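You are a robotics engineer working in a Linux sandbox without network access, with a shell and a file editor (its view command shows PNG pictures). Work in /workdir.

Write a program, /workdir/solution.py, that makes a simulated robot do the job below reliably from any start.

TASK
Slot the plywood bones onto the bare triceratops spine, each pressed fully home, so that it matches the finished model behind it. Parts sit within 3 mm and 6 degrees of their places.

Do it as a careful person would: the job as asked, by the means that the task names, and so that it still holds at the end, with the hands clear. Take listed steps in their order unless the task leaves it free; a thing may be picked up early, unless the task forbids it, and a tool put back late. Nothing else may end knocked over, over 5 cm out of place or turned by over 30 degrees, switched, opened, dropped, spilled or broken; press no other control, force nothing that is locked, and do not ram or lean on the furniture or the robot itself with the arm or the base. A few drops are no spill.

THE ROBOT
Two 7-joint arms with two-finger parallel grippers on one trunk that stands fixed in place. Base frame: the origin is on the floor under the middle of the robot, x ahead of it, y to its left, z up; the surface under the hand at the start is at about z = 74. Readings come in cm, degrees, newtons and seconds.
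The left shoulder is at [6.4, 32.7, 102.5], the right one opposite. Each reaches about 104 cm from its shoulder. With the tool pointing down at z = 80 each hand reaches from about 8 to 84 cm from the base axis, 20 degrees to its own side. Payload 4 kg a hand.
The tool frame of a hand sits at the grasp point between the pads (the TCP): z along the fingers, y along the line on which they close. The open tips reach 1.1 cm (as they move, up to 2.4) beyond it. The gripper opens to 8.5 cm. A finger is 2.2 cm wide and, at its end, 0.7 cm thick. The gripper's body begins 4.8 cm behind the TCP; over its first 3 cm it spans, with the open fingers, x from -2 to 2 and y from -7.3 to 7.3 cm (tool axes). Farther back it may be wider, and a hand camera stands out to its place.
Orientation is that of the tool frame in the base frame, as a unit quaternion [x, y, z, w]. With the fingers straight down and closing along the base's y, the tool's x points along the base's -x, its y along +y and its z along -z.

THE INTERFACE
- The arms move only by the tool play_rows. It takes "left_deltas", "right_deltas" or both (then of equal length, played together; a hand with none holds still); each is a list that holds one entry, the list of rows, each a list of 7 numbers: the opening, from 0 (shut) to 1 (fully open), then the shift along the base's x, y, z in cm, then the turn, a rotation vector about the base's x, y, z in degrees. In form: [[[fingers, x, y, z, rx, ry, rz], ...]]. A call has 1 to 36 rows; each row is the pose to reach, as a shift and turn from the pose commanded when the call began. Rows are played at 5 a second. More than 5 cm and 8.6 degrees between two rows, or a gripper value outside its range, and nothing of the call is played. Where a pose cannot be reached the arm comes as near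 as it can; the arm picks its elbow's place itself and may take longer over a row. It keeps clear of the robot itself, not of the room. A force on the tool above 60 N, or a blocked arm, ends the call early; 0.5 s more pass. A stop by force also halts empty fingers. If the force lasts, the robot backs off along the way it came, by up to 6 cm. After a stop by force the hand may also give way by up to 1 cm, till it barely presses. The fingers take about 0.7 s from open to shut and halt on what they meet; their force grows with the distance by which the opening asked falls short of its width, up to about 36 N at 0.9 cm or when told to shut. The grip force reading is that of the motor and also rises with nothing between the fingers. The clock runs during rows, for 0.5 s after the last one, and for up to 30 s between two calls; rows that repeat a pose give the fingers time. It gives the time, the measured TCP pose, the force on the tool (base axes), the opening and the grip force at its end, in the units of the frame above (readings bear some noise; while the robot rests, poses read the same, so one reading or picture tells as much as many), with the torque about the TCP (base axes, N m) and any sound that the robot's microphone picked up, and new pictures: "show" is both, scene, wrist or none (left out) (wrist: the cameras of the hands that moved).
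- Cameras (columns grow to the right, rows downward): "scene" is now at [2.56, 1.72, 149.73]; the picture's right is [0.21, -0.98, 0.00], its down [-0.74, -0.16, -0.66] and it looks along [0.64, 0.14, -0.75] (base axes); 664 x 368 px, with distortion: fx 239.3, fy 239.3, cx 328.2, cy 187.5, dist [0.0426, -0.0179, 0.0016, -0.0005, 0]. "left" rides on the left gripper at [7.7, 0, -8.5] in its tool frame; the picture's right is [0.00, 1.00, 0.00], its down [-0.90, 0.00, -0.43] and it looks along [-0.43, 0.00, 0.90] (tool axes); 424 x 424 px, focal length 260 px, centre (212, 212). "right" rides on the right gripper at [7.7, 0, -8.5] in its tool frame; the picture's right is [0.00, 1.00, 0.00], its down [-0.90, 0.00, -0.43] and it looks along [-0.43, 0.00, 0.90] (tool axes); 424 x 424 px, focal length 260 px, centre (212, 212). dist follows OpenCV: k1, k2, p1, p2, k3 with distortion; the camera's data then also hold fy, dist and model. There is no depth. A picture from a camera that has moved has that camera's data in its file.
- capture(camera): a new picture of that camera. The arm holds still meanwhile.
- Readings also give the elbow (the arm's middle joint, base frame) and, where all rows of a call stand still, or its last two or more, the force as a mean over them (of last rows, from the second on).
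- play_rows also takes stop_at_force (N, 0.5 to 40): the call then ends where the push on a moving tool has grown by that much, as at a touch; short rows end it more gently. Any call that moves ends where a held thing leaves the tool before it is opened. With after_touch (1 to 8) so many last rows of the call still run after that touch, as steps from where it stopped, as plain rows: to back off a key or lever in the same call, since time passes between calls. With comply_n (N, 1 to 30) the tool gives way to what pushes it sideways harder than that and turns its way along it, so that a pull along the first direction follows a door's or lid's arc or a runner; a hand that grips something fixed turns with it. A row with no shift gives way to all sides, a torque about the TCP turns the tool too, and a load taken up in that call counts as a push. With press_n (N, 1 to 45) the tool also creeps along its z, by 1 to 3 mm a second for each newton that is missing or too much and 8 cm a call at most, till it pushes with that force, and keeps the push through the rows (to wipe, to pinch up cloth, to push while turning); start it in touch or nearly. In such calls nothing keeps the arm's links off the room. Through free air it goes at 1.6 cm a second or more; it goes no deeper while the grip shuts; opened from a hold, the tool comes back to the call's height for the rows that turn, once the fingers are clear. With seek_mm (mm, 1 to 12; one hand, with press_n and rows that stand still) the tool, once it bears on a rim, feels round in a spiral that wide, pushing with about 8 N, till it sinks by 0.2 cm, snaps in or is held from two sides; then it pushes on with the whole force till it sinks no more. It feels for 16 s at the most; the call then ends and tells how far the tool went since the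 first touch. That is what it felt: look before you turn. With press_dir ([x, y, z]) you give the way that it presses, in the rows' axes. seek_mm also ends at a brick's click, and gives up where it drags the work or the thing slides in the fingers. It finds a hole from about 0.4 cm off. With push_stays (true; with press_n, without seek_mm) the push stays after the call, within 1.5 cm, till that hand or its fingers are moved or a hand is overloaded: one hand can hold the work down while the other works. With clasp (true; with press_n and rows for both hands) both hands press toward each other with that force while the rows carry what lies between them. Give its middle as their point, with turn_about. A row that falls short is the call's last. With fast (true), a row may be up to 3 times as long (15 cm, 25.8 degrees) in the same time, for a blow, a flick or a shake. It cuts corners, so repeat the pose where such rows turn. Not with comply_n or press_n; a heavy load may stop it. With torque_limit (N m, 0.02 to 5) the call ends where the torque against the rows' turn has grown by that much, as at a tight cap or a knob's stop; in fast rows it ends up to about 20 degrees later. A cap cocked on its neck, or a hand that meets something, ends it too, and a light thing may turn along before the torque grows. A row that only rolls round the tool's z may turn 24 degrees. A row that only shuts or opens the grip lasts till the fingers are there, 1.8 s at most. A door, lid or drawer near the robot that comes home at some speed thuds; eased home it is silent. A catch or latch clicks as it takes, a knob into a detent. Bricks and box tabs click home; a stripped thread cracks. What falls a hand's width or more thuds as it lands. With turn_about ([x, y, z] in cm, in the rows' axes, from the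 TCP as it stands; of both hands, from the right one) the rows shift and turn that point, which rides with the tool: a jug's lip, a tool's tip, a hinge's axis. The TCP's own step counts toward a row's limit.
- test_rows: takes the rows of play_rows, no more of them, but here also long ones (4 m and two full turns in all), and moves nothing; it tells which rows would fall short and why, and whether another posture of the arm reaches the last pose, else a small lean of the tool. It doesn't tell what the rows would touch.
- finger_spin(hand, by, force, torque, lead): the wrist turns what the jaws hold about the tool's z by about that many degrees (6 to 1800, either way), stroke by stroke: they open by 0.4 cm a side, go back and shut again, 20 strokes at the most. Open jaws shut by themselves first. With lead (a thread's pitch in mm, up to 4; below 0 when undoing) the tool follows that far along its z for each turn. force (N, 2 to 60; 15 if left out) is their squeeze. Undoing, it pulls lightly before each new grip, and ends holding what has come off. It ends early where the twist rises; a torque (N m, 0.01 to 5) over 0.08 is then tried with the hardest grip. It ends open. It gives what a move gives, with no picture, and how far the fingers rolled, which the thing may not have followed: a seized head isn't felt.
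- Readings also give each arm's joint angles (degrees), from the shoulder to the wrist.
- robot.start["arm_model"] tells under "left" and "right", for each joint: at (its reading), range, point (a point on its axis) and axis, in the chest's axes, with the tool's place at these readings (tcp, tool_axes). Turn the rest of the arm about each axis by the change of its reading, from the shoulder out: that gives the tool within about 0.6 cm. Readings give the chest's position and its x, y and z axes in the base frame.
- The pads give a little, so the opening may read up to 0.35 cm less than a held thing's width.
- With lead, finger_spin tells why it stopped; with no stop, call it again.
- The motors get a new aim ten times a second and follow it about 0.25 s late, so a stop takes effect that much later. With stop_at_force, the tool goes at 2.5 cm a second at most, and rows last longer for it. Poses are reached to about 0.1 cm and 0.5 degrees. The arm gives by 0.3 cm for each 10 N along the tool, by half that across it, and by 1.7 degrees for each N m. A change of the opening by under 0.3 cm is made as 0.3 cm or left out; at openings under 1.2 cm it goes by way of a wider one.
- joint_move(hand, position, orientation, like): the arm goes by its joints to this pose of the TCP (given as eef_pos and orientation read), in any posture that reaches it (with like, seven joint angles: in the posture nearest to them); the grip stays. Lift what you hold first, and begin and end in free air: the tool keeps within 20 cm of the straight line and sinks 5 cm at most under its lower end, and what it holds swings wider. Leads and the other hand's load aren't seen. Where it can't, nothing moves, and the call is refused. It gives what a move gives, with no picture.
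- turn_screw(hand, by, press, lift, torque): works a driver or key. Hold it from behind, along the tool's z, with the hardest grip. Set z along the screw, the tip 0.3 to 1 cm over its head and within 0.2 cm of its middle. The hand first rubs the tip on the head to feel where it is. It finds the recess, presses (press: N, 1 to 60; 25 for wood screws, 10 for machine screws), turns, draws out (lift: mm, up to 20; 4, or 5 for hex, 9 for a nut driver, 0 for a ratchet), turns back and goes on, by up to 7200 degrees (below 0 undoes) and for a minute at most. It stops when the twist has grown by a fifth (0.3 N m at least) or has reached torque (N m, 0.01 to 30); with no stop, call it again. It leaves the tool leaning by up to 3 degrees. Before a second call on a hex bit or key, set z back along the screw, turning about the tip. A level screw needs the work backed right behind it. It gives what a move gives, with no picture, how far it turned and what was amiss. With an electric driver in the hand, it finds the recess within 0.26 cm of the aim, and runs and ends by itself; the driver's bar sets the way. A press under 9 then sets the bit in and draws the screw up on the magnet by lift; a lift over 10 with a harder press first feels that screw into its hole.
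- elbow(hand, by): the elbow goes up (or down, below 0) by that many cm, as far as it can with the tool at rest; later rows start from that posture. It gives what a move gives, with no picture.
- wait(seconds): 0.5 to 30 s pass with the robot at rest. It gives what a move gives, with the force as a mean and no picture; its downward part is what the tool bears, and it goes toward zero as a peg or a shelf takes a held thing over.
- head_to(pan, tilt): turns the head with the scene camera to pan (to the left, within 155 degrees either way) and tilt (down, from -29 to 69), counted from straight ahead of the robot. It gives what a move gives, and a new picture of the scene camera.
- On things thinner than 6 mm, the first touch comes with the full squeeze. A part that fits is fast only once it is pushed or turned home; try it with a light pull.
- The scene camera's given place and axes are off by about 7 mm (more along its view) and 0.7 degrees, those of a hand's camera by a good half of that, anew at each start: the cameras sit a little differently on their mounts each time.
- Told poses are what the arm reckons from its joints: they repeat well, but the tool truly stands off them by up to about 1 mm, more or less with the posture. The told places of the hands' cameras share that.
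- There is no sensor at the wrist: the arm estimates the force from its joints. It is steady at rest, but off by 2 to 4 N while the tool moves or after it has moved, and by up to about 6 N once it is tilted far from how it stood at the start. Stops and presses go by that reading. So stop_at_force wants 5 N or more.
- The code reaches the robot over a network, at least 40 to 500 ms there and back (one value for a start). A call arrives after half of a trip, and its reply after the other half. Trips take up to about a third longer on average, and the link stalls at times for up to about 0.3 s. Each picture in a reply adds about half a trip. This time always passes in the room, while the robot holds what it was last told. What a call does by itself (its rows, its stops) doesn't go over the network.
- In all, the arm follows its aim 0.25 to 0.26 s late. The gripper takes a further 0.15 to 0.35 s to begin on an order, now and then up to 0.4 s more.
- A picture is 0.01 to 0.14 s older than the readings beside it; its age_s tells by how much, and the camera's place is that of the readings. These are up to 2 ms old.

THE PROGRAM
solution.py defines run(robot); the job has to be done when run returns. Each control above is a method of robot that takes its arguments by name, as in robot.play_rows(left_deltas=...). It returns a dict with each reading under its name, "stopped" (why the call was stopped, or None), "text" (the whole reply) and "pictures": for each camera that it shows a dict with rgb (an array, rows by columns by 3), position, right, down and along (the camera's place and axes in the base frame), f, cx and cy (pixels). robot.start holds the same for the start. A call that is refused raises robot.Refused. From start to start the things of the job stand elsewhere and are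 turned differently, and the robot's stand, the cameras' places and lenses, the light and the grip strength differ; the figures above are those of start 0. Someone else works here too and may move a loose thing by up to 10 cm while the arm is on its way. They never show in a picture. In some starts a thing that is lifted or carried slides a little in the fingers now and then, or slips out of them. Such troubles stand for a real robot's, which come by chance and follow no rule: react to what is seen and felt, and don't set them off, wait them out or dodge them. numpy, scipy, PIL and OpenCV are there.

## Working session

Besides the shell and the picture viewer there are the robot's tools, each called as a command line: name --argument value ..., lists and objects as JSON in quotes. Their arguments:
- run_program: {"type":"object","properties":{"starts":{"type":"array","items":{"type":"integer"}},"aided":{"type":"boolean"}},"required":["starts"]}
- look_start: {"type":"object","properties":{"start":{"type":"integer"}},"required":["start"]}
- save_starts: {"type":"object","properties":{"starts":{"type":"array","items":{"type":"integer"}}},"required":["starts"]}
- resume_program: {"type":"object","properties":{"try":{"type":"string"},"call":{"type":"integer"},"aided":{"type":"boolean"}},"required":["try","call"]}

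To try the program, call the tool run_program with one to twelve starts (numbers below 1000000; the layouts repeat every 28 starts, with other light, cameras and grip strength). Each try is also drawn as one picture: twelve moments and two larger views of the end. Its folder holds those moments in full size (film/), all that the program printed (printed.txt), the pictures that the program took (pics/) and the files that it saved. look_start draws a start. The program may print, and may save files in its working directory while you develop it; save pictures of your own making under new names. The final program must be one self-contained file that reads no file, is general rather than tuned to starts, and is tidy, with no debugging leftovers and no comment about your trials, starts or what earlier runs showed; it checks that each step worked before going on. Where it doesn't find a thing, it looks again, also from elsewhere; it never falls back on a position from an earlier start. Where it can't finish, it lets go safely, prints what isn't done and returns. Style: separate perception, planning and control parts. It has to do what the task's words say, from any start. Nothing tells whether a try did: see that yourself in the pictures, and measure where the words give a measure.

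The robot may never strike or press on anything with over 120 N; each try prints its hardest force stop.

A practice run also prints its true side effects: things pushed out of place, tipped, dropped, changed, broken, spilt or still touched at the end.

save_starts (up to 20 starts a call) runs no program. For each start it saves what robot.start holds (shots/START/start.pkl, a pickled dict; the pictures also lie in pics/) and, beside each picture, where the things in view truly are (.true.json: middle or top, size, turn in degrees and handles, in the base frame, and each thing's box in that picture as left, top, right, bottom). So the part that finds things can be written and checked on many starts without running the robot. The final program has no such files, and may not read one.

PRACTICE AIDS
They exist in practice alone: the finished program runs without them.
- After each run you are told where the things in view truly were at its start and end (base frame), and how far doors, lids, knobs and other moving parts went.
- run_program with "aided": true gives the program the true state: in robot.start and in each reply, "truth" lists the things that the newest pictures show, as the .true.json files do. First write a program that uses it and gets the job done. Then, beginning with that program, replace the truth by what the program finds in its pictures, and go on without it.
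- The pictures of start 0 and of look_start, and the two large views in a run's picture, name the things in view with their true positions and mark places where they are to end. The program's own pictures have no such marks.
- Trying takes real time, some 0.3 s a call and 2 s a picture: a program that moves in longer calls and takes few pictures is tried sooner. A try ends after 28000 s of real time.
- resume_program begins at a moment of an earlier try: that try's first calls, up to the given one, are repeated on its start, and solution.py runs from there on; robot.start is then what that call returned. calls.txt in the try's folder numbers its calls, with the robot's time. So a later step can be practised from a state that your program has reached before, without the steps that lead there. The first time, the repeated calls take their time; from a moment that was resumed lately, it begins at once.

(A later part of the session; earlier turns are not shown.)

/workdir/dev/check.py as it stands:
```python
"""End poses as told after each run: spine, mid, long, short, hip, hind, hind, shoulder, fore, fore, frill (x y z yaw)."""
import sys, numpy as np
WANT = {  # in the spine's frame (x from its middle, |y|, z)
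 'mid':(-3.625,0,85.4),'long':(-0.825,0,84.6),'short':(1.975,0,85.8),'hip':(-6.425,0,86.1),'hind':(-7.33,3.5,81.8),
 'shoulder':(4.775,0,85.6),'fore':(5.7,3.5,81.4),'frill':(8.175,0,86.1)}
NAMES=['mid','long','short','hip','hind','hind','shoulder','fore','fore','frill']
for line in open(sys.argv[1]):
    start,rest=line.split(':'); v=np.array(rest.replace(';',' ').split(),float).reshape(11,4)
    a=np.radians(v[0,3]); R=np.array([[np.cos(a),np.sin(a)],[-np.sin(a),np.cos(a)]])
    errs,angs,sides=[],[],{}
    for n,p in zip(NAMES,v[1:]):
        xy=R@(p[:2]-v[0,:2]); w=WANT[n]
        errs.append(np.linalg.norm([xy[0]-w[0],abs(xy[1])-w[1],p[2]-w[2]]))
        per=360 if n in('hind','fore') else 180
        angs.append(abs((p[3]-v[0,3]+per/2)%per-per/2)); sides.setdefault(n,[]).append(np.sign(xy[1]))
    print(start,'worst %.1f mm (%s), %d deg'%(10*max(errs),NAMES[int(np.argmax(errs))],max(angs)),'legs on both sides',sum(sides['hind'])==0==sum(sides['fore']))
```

run_program --starts '[154,155,156,157,158,159,160,161,162,163,164,165]' --aided false

```text
start 154: the program ran to its end; ended at 837 s after 305 calls; force stops 0; side effects: none; picture: runs/024_start154/film.png
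truly, at the start (base frame, cm): dinosaur spine middle [71.1, -2.4, 80.8], turned -66.0 degrees; middle rib middle [68.1, 35.8, 78.1], turned 165.0 degrees; long rib middle [72.5, 35.3, 78.9], turned 165.0 degrees; short rib middle [63.8, 36.9, 77.4], turned 165.0 degrees; brown hip bone middle [70.1, 26.1, 77.3], turned 165.0 degrees; green hind leg middle [60.2, -29.2, 79.6], turned -102.0 degrees; green hind leg middle [58.5, -37.0, 79.6], turned -102.0 degrees; yellow shoulder bone middle [65.8, 27.2, 77.3], turned 165.0 degrees; blue foreleg middle [55.3, -28.1, 79.3], turned -102.0 degrees; blue foreleg middle [53.6, -36.0, 79.3], turned -102.0 degrees; orange frill middle [61.4, 27.9, 77.7], turned 165.0 degrees; leg holder middle [56.9, -32.6, 74.9], turned -102.0 degrees; bone holder middle [66.8, 31.1, 74.9], turned -105.0 degrees
truly, at the end (base frame, cm): dinosaur spine middle [67.1, -2.5, 80.8], turned -86.0 degrees; middle rib middle [66.9, 1.0, 85.4], turned 94.0 degrees; long rib middle [67.0, -1.8, 84.6], turned 94.0 degrees; short rib middle [67.2, -4.6, 85.8], turned 94.0 degrees; brown hip bone middle [66.7, 3.8, 86.1], turned -86.0 degrees; green hind leg middle [70.1, 4.9, 81.8], turned -87.0 degrees; green hind leg middle [63.1, 4.5, 81.8], turned -86.0 degrees; yellow shoulder bone middle [67.4, -7.4, 85.6], turned 94.0 degrees; blue foreleg middle [70.9, -8.1, 81.4], turned -86.0 degrees; blue foreleg middle [64.0, -8.5, 81.4], turned -86.0 degrees; orange frill middle [67.6, -10.7, 86.1], turned 94.0 degrees; leg holder middle [54.7, -28.9, 74.9], turned -84.0 degrees
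foreleg: the piece slipped out of the right hand

start 155: the program ran to its end; ended at 624 s after 247 calls; force stops 0; side effects: none; picture: runs/024_start155/film.png
truly, at the start (base frame, cm): dinosaur spine middle [61.6, -7.6, 80.8], turned -76.0 degrees; middle rib middle [59.0, 29.4, 78.1], turned -178.0 degrees; long rib middle [63.3, 30.3, 78.9], turned -178.0 degrees; short rib middle [54.6, 29.2, 77.4], turned -178.0 degrees; brown hip bone middle [63.7, 20.8, 77.3], turned -178.0 degrees; green hind leg middle [68.8, -32.7, 79.6], turned -91.0 degrees; green hind leg middle [68.7, -40.7, 79.6], turned -91.0 degrees; yellow shoulder bone middle [59.3, 20.6, 77.3], turned -178.0 degrees; blue foreleg middle [63.8, -32.7, 79.3], turned -91.0 degrees; blue foreleg middle [63.7, -40.7, 79.3], turned -91.0 degrees; orange frill middle [55.0, 19.9, 77.7], turned -178.0 degrees; bone holder middle [59.2, 24.6, 74.9], turned -88.0 degrees; leg holder middle [66.3, -36.7, 74.9], turned -91.0 degrees
truly, at the end (base frame, cm): dinosaur spine middle [61.6, -7.6, 80.8], turned -76.0 degrees; middle rib middle [60.7, -4.2, 85.4], turned -75.0 degrees; long rib middle [61.4, -6.9, 84.6], turned -75.0 degrees; short rib middle [62.1, -9.6, 85.8], turned -75.0 degrees; brown hip bone middle [60.0, -1.5, 86.1], turned -76.0 degrees; green hind leg middle [63.2, 0.2, 81.8], turned -76.0 degrees; green hind leg middle [56.4, -1.5, 81.8], turned -76.0 degrees; yellow shoulder bone middle [62.8, -12.3, 85.6], turned -75.0 degrees; blue foreleg middle [59.7, -14.1, 81.4], turned -75.0 degrees; blue foreleg middle [66.5, -12.4, 81.4], turned -75.0 degrees; orange frill middle [63.7, -15.6, 86.1], turned 104.0 degrees

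start 156: the program ran to its end; ended at 641 s after 241 calls; force stops 0; side effects: none; picture: runs/024_start156/film.png
truly, at the start (base frame, cm): dinosaur spine middle [59.7, -12.2, 80.8], turned 156.0 degrees; middle rib middle [70.0, 19.0, 78.1], turned 159.0 degrees; long rib middle [74.3, 18.1, 78.9], turned 159.0 degrees; short rib middle [65.9, 20.5, 77.4], turned 159.0 degrees; brown hip bone middle [71.0, 9.2, 77.3], turned 159.0 degrees; green hind leg middle [60.6, -33.4, 79.6], turned -72.0 degrees; green hind leg middle [63.0, -41.0, 79.6], turned -72.0 degrees; yellow shoulder bone middle [66.9, 10.7, 77.3], turned 159.0 degrees; blue foreleg middle [55.8, -34.9, 79.3], turned -72.0 degrees; blue foreleg middle [58.2, -42.5, 79.3], turned -72.0 degrees; orange frill middle [62.6, 11.8, 77.7], turned 159.0 degrees; leg holder middle [59.4, -37.9, 74.9], turned -72.0 degrees; bone holder middle [68.3, 14.5, 74.9], turned -111.0 degrees
truly, at the end (base frame, cm): dinosaur spine middle [59.7, -12.2, 80.8], turned 156.0 degrees; middle rib middle [63.0, -13.7, 85.4], turned 156.0 degrees; long rib middle [60.4, -12.5, 84.6], turned -24.0 degrees; short rib middle [57.9, -11.4, 85.8], turned -24.0 degrees; brown hip bone middle [65.5, -14.9, 86.1], turned 156.0 degrees; green hind leg middle [64.8, -18.4, 81.8], turned 156.0 degrees; green hind leg middle [67.7, -12.0, 81.8], turned 156.0 degrees; yellow shoulder bone middle [55.3, -10.2, 85.6], turned 156.0 degrees; blue foreleg middle [53.0, -13.0, 81.4], turned 155.0 degrees; blue foreleg middle [55.9, -6.6, 81.4], turned 156.0 degrees; orange frill middle [52.2, -8.8, 86.1], turned 156.0 degrees; leg holder middle [59.3, -37.9, 74.9], turned -72.0 degrees

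start 157: the program ran to its end; ended at 826 s after 296 calls; force stops 0; side effects: none; picture: runs/024_start157/film.png
truly, at the start (base frame, cm): dinosaur spine middle [51.6, -4.2, 80.8], turned -26.0 degrees; middle rib middle [54.2, 37.0, 78.1], turned -170.0 degrees; long rib middle [58.4, 38.5, 78.9], turned -170.0 degrees; short rib middle [49.8, 36.2, 77.4], turned -170.0 degrees; brown hip bone middle [60.1, 29.1, 77.3], turned -170.0 degrees; green hind leg middle [56.3, -32.3, 79.6], turned -120.0 degrees; green hind leg middle [52.2, -39.2, 79.6], turned -120.0 degrees; yellow shoulder bone middle [55.7, 28.4, 77.3], turned -170.0 degrees; blue foreleg middle [52.0, -29.8, 79.3], turned -120.0 degrees; blue foreleg middle [47.9, -36.7, 79.3], turned -120.0 degrees; orange frill middle [51.5, 27.1, 77.7], turned -170.0 degrees; bone holder middle [55.0, 32.3, 74.9], turned -80.0 degrees; leg holder middle [52.1, -34.5, 74.9], turned -120.0 degrees
truly, at the end (base frame, cm): dinosaur spine middle [51.6, -4.2, 80.8], turned -26.0 degrees; middle rib middle [48.5, -2.7, 85.4], turned 154.0 degrees; long rib middle [51.0, -3.9, 84.6], turned -26.0 degrees; short rib middle [53.5, -5.1, 85.8], turned 154.0 degrees; brown hip bone middle [45.9, -1.5, 86.1], turned 155.0 degrees; green hind leg middle [43.6, -4.3, 81.8], turned -25.0 degrees; green hind leg middle [46.6, 2.1, 81.8], turned -26.0 degrees; yellow shoulder bone middle [56.0, -6.3, 85.6], turned -25.0 degrees; blue foreleg middle [55.4, -9.9, 81.4], turned -25.0 degrees; blue foreleg middle [58.4, -3.6, 81.4], turned -25.0 degrees; orange frill middle [59.1, -7.8, 86.1], turned 155.0 degrees; leg holder middle [52.1, -34.5, 74.9], turned -121.0 degrees; bone holder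 middle [54.9, 32.3, 74.9], turned -80.0 degrees
long rib: the piece slipped out of the left hand
long rib: the piece slipped out of the left hand

start 158: the program ran to its end; ended at 684 s after 244 calls; force stops 0; side effects: none; picture: runs/024_start158/film.png
truly, at the start (base frame, cm): dinosaur spine middle [57.2, -15.2, 80.8], turned -155.0 degrees; middle rib middle [60.2, 17.8, 78.1], turned -153.0 degrees; long rib middle [63.8, 20.5, 78.9], turned -153.0 degrees; short rib middle [56.3, 15.8, 77.4], turned -153.0 degrees; brown hip bone middle [68.2, 12.0, 77.3], turned -153.0 degrees; green hind leg middle [64.7, -37.5, 79.6], turned -117.0 degrees; green hind leg middle [61.0, -44.6, 79.6], turned -117.0 degrees; yellow shoulder bone middle [64.3, 10.0, 77.3], turned -153.0 degrees; blue foreleg middle [60.2, -35.2, 79.3], turned -117.0 degrees; blue foreleg middle [56.6, -42.3, 79.3], turned -117.0 degrees; orange frill middle [60.6, 7.5, 77.7], turned -153.0 degrees; leg holder middle [60.6, -39.8, 74.9], turned -117.0 degrees; bone holder middle [62.4, 13.6, 74.9], turned -63.0 degrees
truly, at the end (base frame, cm): dinosaur spine middle [57.2, -15.2, 80.8], turned -155.0 degrees; middle rib middle [60.4, -13.7, 85.4], turned -155.0 degrees; long rib middle [57.9, -14.9, 84.6], turned -155.0 degrees; short rib middle [55.3, -16.1, 85.8], turned -155.0 degrees; brown hip bone middle [62.9, -12.5, 86.1], turned -155.0 degrees; green hind leg middle [62.2, -9.0, 81.8], turned -155.0 degrees; green hind leg middle [65.2, -15.3, 81.8], turned -155.0 degrees; yellow shoulder bone middle [52.8, -17.2, 85.6], turned -155.0 degrees; blue foreleg middle [50.5, -14.5, 81.4], turned -155.0 degrees; blue foreleg middle [53.4, -20.8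, 81.4], turned -155.0 degrees; orange frill middle [49.7, -18.7, 86.1], turned -155.0 degrees; leg holder middle [60.6, -39.8, 74.9], turned -118.0 degrees

start 159: the program ran to its end; ended at 669 s after 243 calls; force stops 0; side effects: none; picture: runs/024_start159/film.png
truly, at the start (base frame, cm): dinosaur spine middle [68.0, -2.4, 80.8], turned -128.0 degrees; middle rib middle [69.8, 36.4, 78.1], turned 162.0 degrees; long rib middle [74.2, 35.7, 78.9], turned 162.0 degrees; short rib middle [65.6, 37.7, 77.4], turned 162.0 degrees; brown hip bone middle [71.3, 26.7, 77.3], turned 162.0 degrees; green hind leg middle [59.4, -26.7, 79.6], turned -91.0 degrees; green hind leg middle [59.3, -34.7, 79.6], turned -91.0 degrees; yellow shoulder bone middle [67.1, 28.0, 77.3], turned 162.0 degrees; blue foreleg middle [54.4, -26.6, 79.3], turned -91.0 degrees; blue foreleg middle [54.3, -34.6, 79.3], turned -91.0 degrees; orange frill middle [62.8, 28.9, 77.7], turned 162.0 degrees; leg holder middle [56.8, -30.6, 74.9], turned -91.0 degrees
truly, at the end (base frame, cm): dinosaur spine middle [68.0, -2.4, 80.8], turned -127.0 degrees; middle rib middle [70.2, 0.4, 85.4], turned 52.0 degrees; long rib middle [68.5, -1.8, 84.6], turned 53.0 degrees; short rib middle [66.7, -4.0, 85.8], turned 53.0 degrees; brown hip bone middle [71.9, 2.6, 86.1], turned 53.0 degrees; green hind leg middle [75.2, 1.2, 81.8], turned -128.0 degrees; green hind leg middle [69.6, 5.4, 81.8], turned -127.0 degrees; yellow shoulder bone middle [65.0, -6.3, 85.6], turned 53.0 degrees; blue foreleg middle [61.7, -4.9, 81.4], turned -127.0 degrees; blue foreleg middle [67.2, -9.2, 81.4], turned -128.0 degrees; orange frill middle [63.0, -9.0, 86.1], turned 53.0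 degrees; leg holder middle [56.9, -30.6, 74.9], turned -91.0 degrees

start 160: the program ran to its end; ended at 1057 s after 362 calls; force stops 0; side effects: none; picture: runs/024_start160/film.png
truly, at the start (base frame, cm): dinosaur spine middle [65.3, 0.3, 80.8], turned -102.0 degrees; middle rib middle [60.4, 37.3, 78.1], turned 154.0 degrees; long rib middle [64.7, 36.0, 78.9], turned 154.0 degrees; short rib middle [56.4, 39.2, 77.4], turned 154.0 degrees; brown hip bone middle [60.5, 27.4, 77.3], turned 154.0 degrees; green hind leg middle [76.2, -30.7, 79.6], turned -108.0 degrees; green hind leg middle [73.7, -38.3, 79.6], turned -108.0 degrees; yellow shoulder bone middle [56.6, 29.3, 77.3], turned 154.0 degrees; blue foreleg middle [71.5, -29.1, 79.3], turned -108.0 degrees; blue foreleg middle [68.9, -36.7, 79.3], turned -108.0 degrees; orange frill middle [52.4, 30.8, 77.7], turned 154.0 degrees; bone holder middle [58.3, 32.9, 74.9], turned -116.0 degrees
truly, at the end (base frame, cm): dinosaur spine middle [65.3, 0.3, 80.8], turned -102.0 degrees; middle rib middle [66.0, 3.8, 85.4], turned 78.0 degrees; long rib middle [65.4, 1.1, 84.6], turned 78.0 degrees; short rib middle [64.8, -1.7, 85.8], turned 78.0 degrees; brown hip bone middle [66.6, 6.5, 86.1], turned 78.0 degrees; green hind leg middle [63.4, 8.1, 81.8], turned -102.0 degrees; green hind leg middle [70.2, 6.6, 81.8], turned -103.0 degrees; yellow shoulder bone middle [64.2, -4.4, 85.6], turned 78.0 degrees; blue foreleg middle [60.6, -4.6, 81.4], turned -102.0 degrees; blue foreleg middle [67.5, -6.1, 81.4], turned -102.0 degrees; orange frill middle [63.5, -7.7, 86.1], turned 78.0 degrees; bone holder middle [58.3, 32.9, 74.9], turned -116.0 degrees
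hind leg: the grasp does not suit its seat
hind leg: the piece slipped out of the right hand
hind leg: it could not be picked up

start 161: the program ran to its end; ended at 641 s after 242 calls; force stops 0; side effects: none; picture: runs/024_start161/film.png
truly, at the start (base frame, cm): dinosaur spine middle [62.6, -4.7, 80.8], turned 99.0 degrees; middle rib middle [72.2, 29.7, 78.1], turned 180.0 degrees; long rib middle [76.6, 30.4, 78.9], turned 180.0 degrees; short rib middle [67.8, 29.7, 77.4], turned 180.0 degrees; brown hip bone middle [76.5, 20.9, 77.3], turned 180.0 degrees; green hind leg middle [66.7, -30.8, 79.6], turned -114.0 degrees; green hind leg middle [63.4, -38.1, 79.6], turned -114.0 degrees; yellow shoulder bone middle [72.1, 20.9, 77.3], turned 180.0 degrees; blue foreleg middle [62.1, -28.7, 79.3], turned -114.0 degrees; blue foreleg middle [58.9, -36.1, 79.3], turned -114.0 degrees; orange frill middle [67.7, 20.4, 77.7], turned 180.0 degrees; leg holder middle [62.8, -33.4, 74.9], turned -114.0 degrees
truly, at the end (base frame, cm): dinosaur spine middle [62.6, -4.7, 80.8], turned 99.0 degrees; middle rib middle [63.2, -8.2, 85.4], turned -81.0 degrees; long rib middle [62.7, -5.4, 84.6], turned -81.0 degrees; short rib middle [62.3, -2.7, 85.8], turned -81.0 degrees; brown hip bone middle [63.6, -11.0, 86.1], turned -81.0 degrees; green hind leg middle [67.2, -11.3, 81.8], turned 99.0 degrees; green hind leg middle [60.3, -12.4, 81.8], turned 99.0 degrees; yellow shoulder bone middle [61.9, 0.1, 85.6], turned -81.0 degrees; blue foreleg middle [65.2, 1.6, 81.4], turned 99.0 degrees; blue foreleg middle [58.3, 0.5, 81.4], turned 99.0 degrees; orange frill middle [61.3, 3.5, 86.1], turned -81.0 degrees; leg holder middle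 [62.8, -33.4, 74.9], turned -114.0 degrees

start 162: the program ran to its end; ended at 574 s after 238 calls; force stops 0; side effects: none; picture: runs/024_start162/film.png
truly, at the start (base frame, cm): dinosaur spine middle [51.9, 10.3, 80.8], turned -123.0 degrees; middle rib middle [53.0, 45.7, 78.1], turned 155.0 degrees; long rib middle [57.3, 44.5, 78.9], turned 155.0 degrees; short rib middle [49.1, 47.6, 77.4], turned 155.0 degrees; brown hip bone middle [53.3, 35.9, 77.3], turned 155.0 degrees; green hind leg middle [60.4, -21.8, 79.6], turned -124.0 degrees; green hind leg middle [55.9, -28.5, 79.6], turned -124.0 degrees; yellow shoulder bone middle [49.3, 37.8, 77.3], turned 155.0 degrees; blue foreleg middle [56.3, -19.0, 79.3], turned -124.0 degrees; blue foreleg middle [51.8, -25.6, 79.3], turned -124.0 degrees; orange frill middle [45.1, 39.2, 77.7], turned 155.0 degrees; bone holder middle [51.0, 41.4, 74.9], turned -115.0 degrees; leg holder middle [56.1, -23.7, 74.9], turned -124.0 degrees; finished model middle [90.9, 10.5, 90.6], turned -117.0 degrees
truly, at the end (base frame, cm): dinosaur spine middle [51.9, 10.3, 80.8], turned -123.0 degrees; middle rib middle [53.8, 13.3, 85.4], turned 57.0 degrees; long rib middle [52.3, 10.9, 84.6], turned 57.0 degrees; short rib middle [50.8, 8.6, 85.8], turned 57.0 degrees; brown hip bone middle [55.3, 15.6, 86.1], turned 57.0 degrees; green hind leg middle [52.8, 18.2, 81.8], turned -123.0 degrees; green hind leg middle [58.7, 14.4, 81.8], turned -123.0 degrees; yellow shoulder bone middle [49.3, 6.2, 85.6], turned 57.0 degrees; blue foreleg middle [45.8, 7.3, 81.4], turned -123.0 degrees; blue foreleg middle [51.7, 3.5, 81.4], turned -123.0 degrees; orange frill middle [47.4, 3.3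, 86.1], turned 57.0 degrees; bone holder middle [51.0, 41.4, 74.9], turned -116.0 degrees

start 163: the program ran to its end; ended at 728 s after 259 calls; force stops 0; side effects: none; picture: runs/024_start163/film.png
truly, at the start (base frame, cm): dinosaur spine middle [69.1, 0.8, 80.8], turned 82.0 degrees; middle rib middle [74.9, 39.6, 78.1], turned 149.0 degrees; long rib middle [79.0, 37.9, 78.9], turned 149.0 degrees; short rib middle [71.1, 41.9, 77.4], turned 149.0 degrees; brown hip bone middle [74.1, 29.8, 77.3], turned 149.0 degrees; green hind leg middle [74.8, -28.3, 79.6], turned -111.0 degrees; green hind leg middle [71.9, -35.8, 79.6], turned -111.0 degrees; yellow shoulder bone middle [70.3, 32.1, 77.3], turned 149.0 degrees; blue foreleg middle [70.2, -26.5, 79.3], turned -111.0 degrees; blue foreleg middle [67.3, -33.9, 79.3], turned -111.0 degrees; orange frill middle [66.3, 33.9, 77.7], turned 149.0 degrees; bone holder middle [72.4, 35.5, 74.9], turned -121.0 degrees; leg holder middle [71.0, -31.1, 74.9], turned -111.0 degrees
truly, at the end (base frame, cm): dinosaur spine middle [65.3, -0.9, 80.8], turned 62.0 degrees; middle rib middle [63.7, -4.1, 85.4], turned 62.0 degrees; long rib middle [65.0, -1.6, 84.6], turned 62.0 degrees; short rib middle [66.3, 0.9, 85.8], turned 62.0 degrees; brown hip bone middle [62.3, -6.6, 86.1], turned 62.0 degrees; green hind leg middle [65.0, -8.9, 81.8], turned 62.0 degrees; green hind leg middle [58.9, -5.7, 81.8], turned 62.0 degrees; yellow shoulder bone middle [67.6, 3.3, 85.6], turned 62.0 degrees; blue foreleg middle [71.1, 2.6, 81.4], turned 62.0 degrees; blue foreleg middle [64.9, 5.8, 81.4], turned 62.0 degrees; orange frill middle [69.2, 6.4, 86.1], turned 62.0 degrees

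start 164: the program ran to its end; ended at 638 s after 244 calls; force stops 0; side effects: none; picture: runs/024_start164/film.png
truly, at the start (base frame, cm): dinosaur spine middle [61.1, -3.7, 80.8], turned 143.0 degrees; middle rib middle [52.5, 28.3, 78.1], turned -147.0 degrees; long rib middle [55.8, 31.3, 78.9], turned -147.0 degrees; short rib middle [48.8, 25.9, 77.4], turned -147.0 degrees; brown hip bone middle [61.0, 23.3, 77.3], turned -147.0 degrees; green hind leg middle [59.2, -29.1, 79.6], turned -114.0 degrees; green hind leg middle [55.9, -36.4, 79.6], turned -114.0 degrees; yellow shoulder bone middle [57.2, 20.9, 77.3], turned -147.0 degrees; blue foreleg middle [54.6, -27.1, 79.3], turned -114.0 degrees; blue foreleg middle [51.3, -34.4, 79.3], turned -114.0 degrees; orange frill middle [53.8, 18.1, 77.7], turned -147.0 degrees; bone holder middle [55.1, 24.3, 74.9], turned -57.0 degrees; leg holder middle [55.2, -31.7, 74.9], turned -114.0 degrees
truly, at the end (base frame, cm): dinosaur spine middle [57.9, -1.8, 80.8], turned 143.0 degrees; middle rib middle [60.8, -4.0, 85.4], turned 143.0 degrees; long rib middle [58.5, -2.3, 84.6], turned 143.0 degrees; short rib middle [56.3, -0.6, 85.8], turned 143.0 degrees; brown hip bone middle [63.0, -5.7, 86.1], turned 143.0 degrees; green hind leg middle [65.8, -3.4, 81.8], turned 144.0 degrees; green hind leg middle [61.6, -9.0, 81.8], turned 143.0 degrees; yellow shoulder bone middle [54.1, 1.1, 85.6], turned 143.0 degrees; blue foreleg middle [55.4, 4.4, 81.4], turned 143.0 degrees; blue foreleg middle [51.2, -1.1, 81.4], turned 143.0 degrees; orange frill middle [51.4, 3.1, 86.1], turned 143.0 degrees; leg holder middle [54.8, -31.6, 74.9], turned -114.0 degrees

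start 165: the program ran to its end; ended at 701 s after 274 calls; force stops 0; side effects: none; picture: runs/024_start165/film.png
truly, at the start (base frame, cm): dinosaur spine middle [48.3, -6.2, 80.8], turned 174.0 degrees; middle rib middle [57.1, 23.1, 78.1], turned -161.0 degrees; long rib middle [61.0, 25.1, 78.9], turned -161.0 degrees; short rib middle [52.9, 21.6, 77.4], turned -161.0 degrees; brown hip bone middle [64.1, 16.1, 77.3], turned -161.0 degrees; green hind leg middle [56.7, -32.4, 79.6], turned -90.0 degrees; green hind leg middle [56.8, -40.4, 79.6], turned -90.0 degrees; yellow shoulder bone middle [59.9, 14.7, 77.3], turned -161.0 degrees; blue foreleg middle [51.7, -32.5, 79.3], turned -90.0 degrees; blue foreleg middle [51.8, -40.5, 79.3], turned -90.0 degrees; orange frill middle [55.9, 12.8, 77.7], turned -161.0 degrees; leg holder middle [54.3, -36.4, 74.9], turned -90.0 degrees; bone holder middle [58.6, 18.5, 74.9], turned -71.0 degrees
truly, at the end (base frame, cm): dinosaur spine middle [48.3, -6.2, 80.8], turned 174.0 degrees; middle rib middle [51.9, -6.6, 85.4], turned 174.0 degrees; long rib middle [49.1, -6.3, 84.6], turned 174.0 degrees; short rib middle [46.3, -6.0, 85.8], turned 174.0 degrees; brown hip bone middle [54.6, -6.9, 86.1], turned 174.0 degrees; green hind leg middle [55.1, -10.4, 81.8], turned 174.0 degrees; green hind leg middle [55.9, -3.5, 81.8], turned 174.0 degrees; yellow shoulder bone middle [43.5, -5.7, 85.6], turned 174.0 degrees; blue foreleg middle [42.2, -9.1, 81.4], turned 174.0 degrees; blue foreleg middle [42.9, -2.1, 81.4], turned 174.0 degrees; orange frill middle [40.1, -5.3, 86.1], turned 174.0 degrees; leg holder middle [54.3, -36.4, 74.9], turned -90.0 degrees
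frill: the grasp does not suit its seat
```

```bash
cd /workdir && cat > dev/end024.txt <<'E'
154: 67.1 -2.5 80.8 -86; 66.9 1.0 85.4 94; 67.0 -1.8 84.6 94; 67.2 -4.6 85.8 94; 66.7 3.8 86.1 -86; 70.1 4.9 81.8 -87; 63.1 4.5 81.8 -86; 67.4 -7.4 85.6 94; 70.9 -8.1 81.4 -86; 64.0 -8.5 81.4 -86; 67.6 -10.7 86.1 94
155: 61.6 -7.6 80.8 -76; 60.7 -4.2 85.4 -75; 61.4 -6.9 84.6 -75; 62.1 -9.6 85.8 -75; 60.0 -1.5 86.1 -76; 63.2 0.2 81.8 -76; 56.4 -1.5 81.8 -76; 62.8 -12.3 85.6 -75; 59.7 -14.1 81.4 -75; 66.5 -12.4 81.4 -75; 63.7 -15.6 86.1 104
156: 59.7 -12.2 80.8 156; 63.0 -13.7 85.4 156; 60.4 -12.5 84.6 -24; 57.9 -11.4 85.8 -24; 65.5 -14.9 86.1 156; 64.8 -18.4 81.8 156; 67.7 -12.0 81.8 156; 55.3 -10.2 85.6 156; 53.0 -13.0 81.4 155; 55.9 -6.6 81.4 156; 52.2 -8.8 86.1 156
157: 51.6 -4.2 80.8 -26; 48.5 -2.7 85.4 154; 51.0 -3.9 84.6 -26; 53.5 -5.1 85.8 154; 45.9 -1.5 86.1 155; 43.6 -4.3 81.8 -25; 46.6 2.1 81.8 -26; 56.0 -6.3 85.6 -25; 55.4 -9.9 81.4 -25; 58.4 -3.6 81.4 -25; 59.1 -7.8 86.1 155
158: 57.2 -15.2 80.8 -155; 60.4 -13.7 85.4 -155; 57.9 -14.9 84.6 -155; 55.3 -16.1 85.8 -155; 62.9 -12.5 86.1 -155; 62.2 -9.0 81.8 -155; 65.2 -15.3 81.8 -155; 52.8 -17.2 85.6 -155; 50.5 -14.5 81.4 -155; 53.4 -20.8 81.4 -155; 49.7 -18.7 86.1 -155
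159: 68.0 -2.4 80.8 -127; 70.2 0.4 85.4 52; 68.5 -1.8 84.6 53; 66.7 -4.0 85.8 53; 71.9 2.6 86.1 53; 75.2 1.2 81.8 -128; 69.6 5.4 81.8 -127; 65.0 -6.3 85.6 53; 61.7 -4.9 81.4 -127; 67.2 -9.2 81.4 -128; 63.0 -9.0 86.1 53
160: 65.3 0.3 80.8 -102; 66.0 3.8 85.4 78; 65.4 1.1 84.6 78; 64.8 -1.7 85.8 78; 66.6 6.5 86.1 78; 63.4 8.1 81.8 -102; 70.2 6.6 81.8 -103; 64.2 -4.4 85.6 78; 60.6 -4.6 81.4 -102; 67.5 -6.1 81.4 -102; 63.5 -7.7 86.1 78
161: 62.6 -4.7 80.8 99; 63.2 -8.2 85.4 -81; 62.7 -5.4 84.6 -81; 62.3 -2.7 85.8 -81; 63.6 -11.0 86.1 -81; 67.2 -11.3 81.8 99; 60.3 -12.4 81.8 99; 61.9 0.1 85.6 -81; 65.2 1.6 81.4 99; 58.3 0.5 81.4 99; 61.3 3.5 86.1 -81
162: 51.9 10.3 80.8 -123; 53.8 13.3 85.4 57; 52.3 10.9 84.6 57; 50.8 8.6 85.8 57; 55.3 15.6 86.1 57; 52.8 18.2 81.8 -123; 58.7 14.4 81.8 -123; 49.3 6.2 85.6 57; 45.8 7.3 81.4 -123; 51.7 3.5 81.4 -123; 47.4 3.3 86.1 57
163: 65.3 -0.9 80.8 62; 63.7 -4.1 85.4 62; 65.0 -1.6 84.6 62; 66.3 0.9 85.8 62; 62.3 -6.6 86.1 62; 65.0 -8.9 81.8 62; 58.9 -5.7 81.8 62; 67.6 3.3 85.6 62; 71.1 2.6 81.4 62; 64.9 5.8 81.4 62; 69.2 6.4 86.1 62
164: 57.9 -1.8 80.8 143; 60.8 -4.0 85.4 143; 58.5 -2.3 84.6 143; 56.3 -0.6 85.8 143; 63.0 -5.7 86.1 143; 65.8 -3.4 81.8 144; 61.6 -9.0 81.8 143; 54.1 1.1 85.6 143; 55.4 4.4 81.4 143; 51.2 -1.1 81.4 143; 51.4 3.1 86.1 143
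165: 48.3 -6.2 80.8 174; 51.9 -6.6 85.4 174; 49.1 -6.3 84.6 174; 46.3 -6.0 85.8 174; 54.6 -6.9 86.1 174; 55.1 -10.4 81.8 174; 55.9 -3.5 81.8 174; 43.5 -5.7 85.6 174; 42.2 -9.1 81.4 174; 42.9 -2.1 81.4 174; 40.1 -5.3 86.1 174
E
python3 dev/check.py dev/end024.txt; ls runs/024_start160/pics | tail -8; grep -n -i "thud" runs/02[34]_*/calls.txt | head
```

```text
154 worst 1.8 mm (fore), 1 deg legs on both sides True
155 worst 1.7 mm (fore), 1 deg legs on both sides True
156 worst 1.7 mm (hind), 1 deg legs on both sides True
157 worst 2.2 mm (fore), 1 deg legs on both sides True
158 worst 1.8 mm (hind), 0 deg legs on both sides True
159 worst 2.2 mm (fore), 1 deg legs on both sides True
160 worst 1.5 mm (hind), 1 deg legs on both sides True
161 worst 1.3 mm (fore), 0 deg legs on both sides True
162 worst 2.2 mm (hind), 0 deg legs on both sides True
163 worst 1.3 mm (hind), 0 deg legs on both sides True
164 worst 0.8 mm (fore), 1 deg legs on both sides True
165 worst 1.3 mm (hind), 0 deg legs on both sides True
399_right.json
399_right.png
401_left.json
401_left.png
402_right.json
402_right.png
409_right.json
409_right.png
```

run_program --starts '[166,167,168,169]' --aided false

```text
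start 166: the program ran to its end; ended at 820 s after 289 calls; force stops 0; side effects: none; picture: runs/025_start166/film.png
truly, at the start (base frame, cm): dinosaur spine middle [69.4, 3.7, 80.8], turned -153.0 degrees; middle rib middle [50.3, 35.9, 78.1], turned -143.0 degrees; long rib middle [53.4, 39.1, 78.9], turned -143.0 degrees; short rib middle [46.8, 33.2, 77.4], turned -143.0 degrees; brown hip bone middle [59.1, 31.4, 77.3], turned -143.0 degrees; green hind leg middle [63.6, -22.5, 79.6], turned -59.0 degrees; green hind leg middle [67.7, -29.3, 79.6], turned -59.0 degrees; yellow shoulder bone middle [55.6, 28.8, 77.3], turned -143.0 degrees; blue foreleg middle [59.3, -25.0, 79.3], turned -59.0 degrees; blue foreleg middle [63.4, -31.9, 79.3], turned -59.0 degrees; orange frill middle [52.4, 25.8, 77.7], turned -143.0 degrees; bone holder middle [53.2, 32.0, 74.9], turned -53.0 degrees; leg holder middle [63.5, -27.2, 74.9], turned -59.0 degrees
truly, at the end (base frame, cm): dinosaur spine middle [63.1, 5.7, 80.8], turned -154.0 degrees; middle rib middle [66.3, 7.3, 85.4], turned -154.0 degrees; long rib middle [63.8, 6.1, 84.6], turned -154.0 degrees; short rib middle [61.3, 4.8, 85.8], turned -154.0 degrees; brown hip bone middle [68.8, 8.5, 86.1], turned -154.0 degrees; green hind leg middle [71.1, 5.8, 81.8], turned -154.0 degrees; green hind leg middle [68.0, 12.1, 81.8], turned -154.0 degrees; yellow shoulder bone middle [58.7, 3.6, 85.6], turned -154.0 degrees; blue foreleg middle [59.4, 0.1, 81.4], turned -154.0 degrees; blue foreleg middle [56.3, 6.3, 81.4], turned -154.0 degrees; orange frill middle [55.7, 2.1, 86.1], turned -154.0 degrees; bone holder middle [53.2, 32.1, 74.9], turned -54.0 degrees

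start 167: the program ran to its end; ended at 3019 s after 905 calls; force stops 1, the hardest at 60 N; side effects: none; picture: runs/025_start167/film.png
truly, at the start (base frame, cm): dinosaur spine middle [68.5, 3.4, 80.8], turned 35.0 degrees; middle rib middle [67.1, 42.8, 78.1], turned -152.0 degrees; long rib middle [70.7, 45.5, 78.9], turned -152.0 degrees; short rib middle [63.2, 40.7, 77.4], turned -152.0 degrees; brown hip bone middle [75.1, 37.1, 77.3], turned -152.0 degrees; green hind leg middle [68.5, -25.9, 79.6], turned -93.0 degrees; green hind leg middle [68.1, -33.9, 79.6], turned -93.0 degrees; yellow shoulder bone middle [71.2, 35.0, 77.3], turned -152.0 degrees; blue foreleg middle [63.5, -25.7, 79.3], turned -93.0 degrees; blue foreleg middle [63.1, -33.7, 79.3], turned -93.0 degrees; orange frill middle [67.6, 32.5, 77.7], turned -152.0 degrees; bone holder middle [69.4, 38.6, 74.9], turned -62.0 degrees; leg holder middle [65.8, -29.8, 74.9], turned -93.0 degrees
truly, at the end (base frame, cm): dinosaur spine middle [65.3, 1.8, 80.8], turned 36.0 degrees; middle rib middle [62.4, -0.3, 85.4], turned -144.0 degrees; long rib middle [64.6, 1.3, 84.6], turned -144.0 degrees; short rib middle [66.9, 3.0, 85.8], turned -144.0 degrees; brown hip bone middle [60.1, -1.9, 86.1], turned -144.0 degrees; green hind leg middle [61.4, -5.3, 81.8], turned 36.0 degrees; green hind leg middle [57.3, 0.4, 81.8], turned 36.0 degrees; yellow shoulder bone middle [69.2, 4.6, 85.6], turned -145.0 degrees; blue foreleg middle [39.8, -43.9, 74.3], turned -74.0 degrees; blue foreleg middle [68.0, 8.0, 81.4], turned 35.0 degrees; orange frill middle [72.0, 6.6, 86.1], turned -144.0 degrees
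foreleg: it has not snapped home
foreleg: it has not snapped home
foreleg: it has not snapped home
foreleg: it has not snapped home
foreleg: it has not snapped home
foreleg: it has not snapped home
foreleg: it has not snapped home
foreleg: it has not snapped home
foreleg: it has not snapped home
foreleg: it and its place are not both to be seen
foreleg: it could not be picked up
foreleg: it could not be picked up
foreleg: it could not be picked up
foreleg: it could not be picked up
foreleg: it could not be picked up
foreleg: it could not be picked up
foreleg: it could not be picked up
foreleg: it could not be picked up
foreleg: it could not be picked up
foreleg: it could not be picked up
foreleg: it could not be picked up
foreleg: it could not be picked up
foreleg: it could not be picked up
foreleg: it could not be picked up
foreleg: it could not be picked up
foreleg: it could not be picked up
foreleg: it could not be picked up
Not done: a foreleg is not on the spine.

start 168: the program ran to its end; ended at 758 s after 274 calls; force stops 0; side effects: none; picture: runs/025_start168/film.png
truly, at the start (base frame, cm): dinosaur spine middle [68.0, 10.4, 80.8], turned -164.0 degrees; middle rib middle [66.2, 39.8, 78.1], turned 160.0 degrees; long rib middle [70.5, 38.9, 78.9], turned 160.0 degrees; short rib middle [62.0, 41.3, 77.4], turned 160.0 degrees; brown hip bone middle [67.2, 30.0, 77.3], turned 160.0 degrees; green hind leg middle [64.5, -10.8, 79.6], turned -94.0 degrees; green hind leg middle [64.0, -18.8, 79.6], turned -94.0 degrees; yellow shoulder bone middle [63.1, 31.5, 77.3], turned 160.0 degrees; blue foreleg middle [59.6, -10.4, 79.3], turned -94.0 degrees; blue foreleg middle [59.0, -18.4, 79.3], turned -94.0 degrees; orange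 frill middle [58.8, 32.5, 77.7], turned 160.0 degrees; bone holder middle [64.5, 35.2, 74.9], turned -110.0 degrees; leg holder middle [61.8, -14.6, 74.9], turned -94.0 degrees
truly, at the end (base frame, cm): dinosaur spine middle [68.3, 13.0, 80.8], turned -145.0 degrees; middle rib middle [71.2, 15.1, 85.4], turned 35.0 degrees; long rib middle [68.9, 13.5, 84.6], turned 35.0 degrees; short rib middle [66.6, 11.9, 85.8], turned 35.0 degrees; brown hip bone middle [73.5, 16.7, 86.1], turned 35.0 degrees; green hind leg middle [76.2, 14.3, 81.8], turned -145.0 degrees; green hind leg middle [72.2, 20.0, 81.8], turned -145.0 degrees; yellow shoulder bone middle [64.3, 10.3, 85.6], turned 35.0 degrees; blue foreleg middle [61.5, 12.6, 81.4], turned -145.0 degrees; blue foreleg middle [65.5, 6.9, 81.4], turned -145.0 degrees; orange frill middle [61.5, 8.3, 86.1], turned 35.0 degrees

start 169: the program ran to its end; ended at 643 s after 248 calls; force stops 0; side effects: none; picture: runs/025_start169/film.png
truly, at the start (base frame, cm): dinosaur spine middle [57.8, -3.2, 80.8], turned 2.0 degrees; middle rib middle [49.9, 25.5, 78.1], turned -147.0 degrees; long rib middle [53.2, 28.5, 78.9], turned -147.0 degrees; short rib middle [46.2, 23.1, 77.4], turned -147.0 degrees; brown hip bone middle [58.3, 20.5, 77.3], turned -147.0 degrees; green hind leg middle [71.4, -29.5, 79.6], turned -64.0 degrees; green hind leg middle [74.9, -36.7, 79.6], turned -64.0 degrees; yellow shoulder bone middle [54.6, 18.1, 77.3], turned -147.0 degrees; blue foreleg middle [66.9, -31.6, 79.3], turned -64.0 degrees; blue foreleg middle [70.4, -38.8, 79.3], turned -64.0 degrees; orange frill middle [51.2, 15.3, 77.7], turned -147.0 degrees; bone holder middle [52.5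, 21.4, 74.9], turned -57.0 degrees; leg holder middle [70.9, -34.1, 74.9], turned -64.0 degrees
truly, at the end (base frame, cm): dinosaur spine middle [57.8, -3.2, 80.8], turned 2.0 degrees; middle rib middle [54.2, -3.4, 85.4], turned -177.0 degrees; long rib middle [57.0, -3.3, 84.6], turned -177.0 degrees; short rib middle [59.8, -3.1, 85.8], turned -177.0 degrees; brown hip bone middle [51.4, -3.5, 86.1], turned -178.0 degrees; green hind leg middle [50.4, 0.0, 81.8], turned 2.0 degrees; green hind leg middle [50.7, -7.0, 81.8], turned 3.0 degrees; yellow shoulder bone middle [62.6, -3.0, 85.6], turned -178.0 degrees; blue foreleg middle [63.7, -6.5, 81.4], turned 3.0 degrees; blue foreleg middle [63.4, 0.5, 81.4], turned 3.0 degrees; orange frill middle [66.0, -2.9, 86.1], turned -177.0 degrees
```

View /workdir/runs/024_start160/film.png

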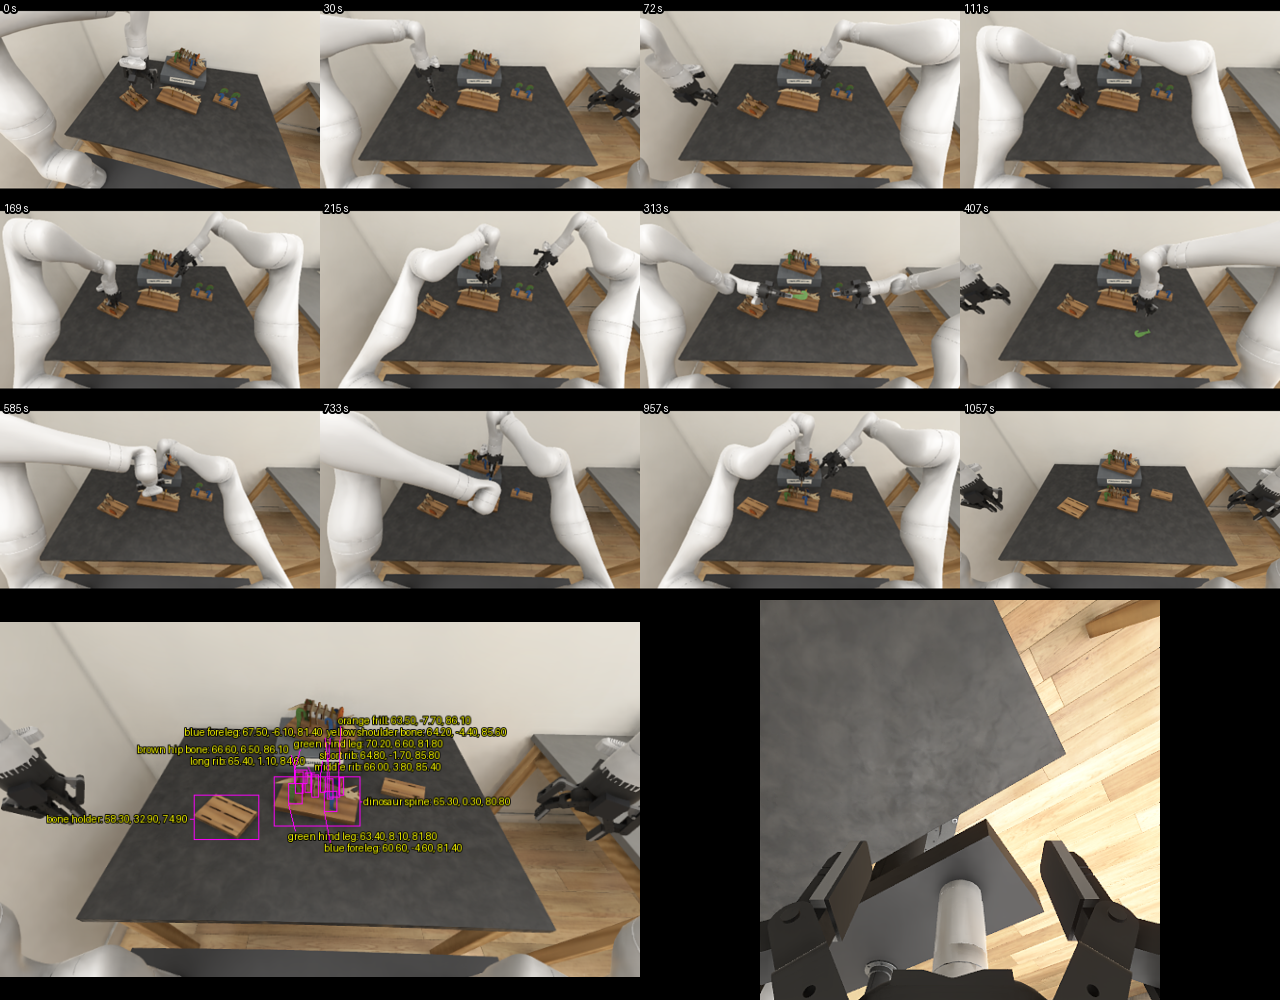

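```bash
cd /workdir && head -c 1500 runs/025_start167/calls.txt; echo; wc runs/025_start167/calls.txt; ls runs/025_start167/pics | grep png | tr '\n' ' '
```

```text
1 8.1 s joint_move
2 16.1 s joint_move
3 17.4 s head_to
4 21.9 s play_rows
5 22.1 s capture
6 29.8 s play_rows
7 30.2 s capture
8 35.3 s play_rows
9 35.7 s capture
10 42.6 s play_rows
11 42.9 s capture
12 51.8 s play_rows
13 52.1 s capture
14 57.8 s play_rows
15 58.2 s capture
16 62.9 s play_rows
17 63.2 s capture
18 67.6 s play_rows
19 67.9 s capture
20 77.3 s play_rows
21 83.5 s play_rows
22 86.9 s play_rows
23 87.2 s capture
24 122.3 s play_rows
25 124.8 s play_rows
26 128.8 s play_rows
27 129.1 s capture
28 132.7 s play_rows
29 139.1 s play_rows
30 140.6 s play_rows
31 143.6 s play_rows
32 144.7 s play_rows
33 146.2 s play_rows
34 148.7 s play_rows
35 150.6 s play_rows
36 150.9 s capture
37 157.7 s play_rows
38 158.0 s capture
39 161.8 s play_rows
40 168.8 s play_rows
41 170.6 s play_rows
42 172.5 s play_rows
43 178.1 s play_rows
44 182.5 s play_rows
45 182.8 s capture
46 183.3 s capture
47 188.9 s play_rows
48 189.2 s capture
49 189.6 s capture
50 195.0 s play_rows
51 196.3 s play_rows
52 197.5 s play_rows
53 198.7 s play_rows
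54 200.9 s play_rows
55 202.7 s play_rows
56 204.7 s play_rows
57 205.0 s capture
58 208.9 s play_rows
59 209.2 s capture
60 212.8 s play_rows
61 219.7 s play_rows
62 221.3 s play_rows
63 223.2 s play_rows
64 228.0 s play_rows
65 230.1 s play_rows
66 230.3 s capture
67 230.8 s capture
68 236.7 s play_rows
69 237.0 s capture
70 237.4 s capture
71 240.8 s play_rows
72 241.1 s capture
73 241.5 s capture
74 247.3 s play_rows
75 248.6 s play_rows
76 249
  905  3620 19970 runs/025_start167/calls.txt
000_left.png 000_right.png 000_scene.png 005_scene.png 007_left.png 010_left.png 013_left.png 016_left.png 019_right.png 022_right.png 025_right.png 027_right.png 034_right.png 040_left.png 051_left.png 054_left.png 063_left.png 064_right.png 067_left.png 068_right.png 077_right.png 079_left.png 088_left.png 089_right.png 091_left.png 092_right.png 095_left.png 096_right.png 106_right.png 108_right.png 118_right.png 119_left.png 121_right.png 122_left.png 126_right.png 127_left.png 130_right.png 131_left.png 135_right.png 136_left.png 144_left.png 147_right.png 155_right.png 156_left.png 158_right.png 159_left.png 167_left.png 169_right.png 179_right.png 180_left.png 182_right.png 183_left.png 192_left.png 194_right.png 202_right.png 203_left.png 205_right.png 206_left.png 218_left.png 232_left.png 234_left.png 238_left.png 247_right.png 248_left.png 260_left.png 272_left.png 275_left.png 278_left.png 287_right.png 288_left.png 301_left.png 313_left.png 315_left.png 319_left.png 328_right.png 329_left.png 340_left.png 353_left.png 355_left.png 358_left.png 367_right.png 368_left.png 380_left.png 393_left.png 395_left.png 398_left.png 407_right.png 408_left.png 419_left.png 433_left.png 435_left.png 438_left.png 448_right.png 449_left.png 461_left.png 475_left.png 477_left.png 480_left.png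 489_right.png 490_left.png 501_left.png 513_left.png 515_left.png 518_left.png 527_right.png 528_left.png 539_left.png 556_left.png 563_left.png 564_right.png 566_left.png 567_right.png 575_right.png 577_left.png 584_left.png 585_right.png 588_left.png 589_right.png 597_right.png 599_left.png 606_left.png 607_right.png 609_left.png 610_right.png 619_right.png 622_left.png 625_left.png 628_left.png 636_right.png 637_left.png 639_right.png 640_left.png 643_right.png 644_left.png 652_right.png 654_right.png 657_right.png 670_right.png 672_right.png 675_right.png 688_right.png 690_right.png 693_right.png 705_right.png 707_right.png 710_right.png 722_right.png 724_right.png 727_right.png 738_right.png 740_right.png 744_right.png 755_right.png 757_right.png 760_right.png 773_right.png 775_right.png 778_right.png 792_right.png 794_right.png 797_right.png 810_right.png 812_right.png 815_right.png 827_right.png 829_right.png 832_right.png 848_right.png 850_right.png 853_right.png 864_right.png 866_right.png 869_right.png 881_right.png 883_right.png 886_right.png 897_right.png 899_right.png 902_right.png 915_right.png 917_right.png 920_right.png 932_right.png 934_right.png 937_right.png 952_left.png 959_left.png 960_right.png 962_left.png 963_right.png 971_right.png 
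```

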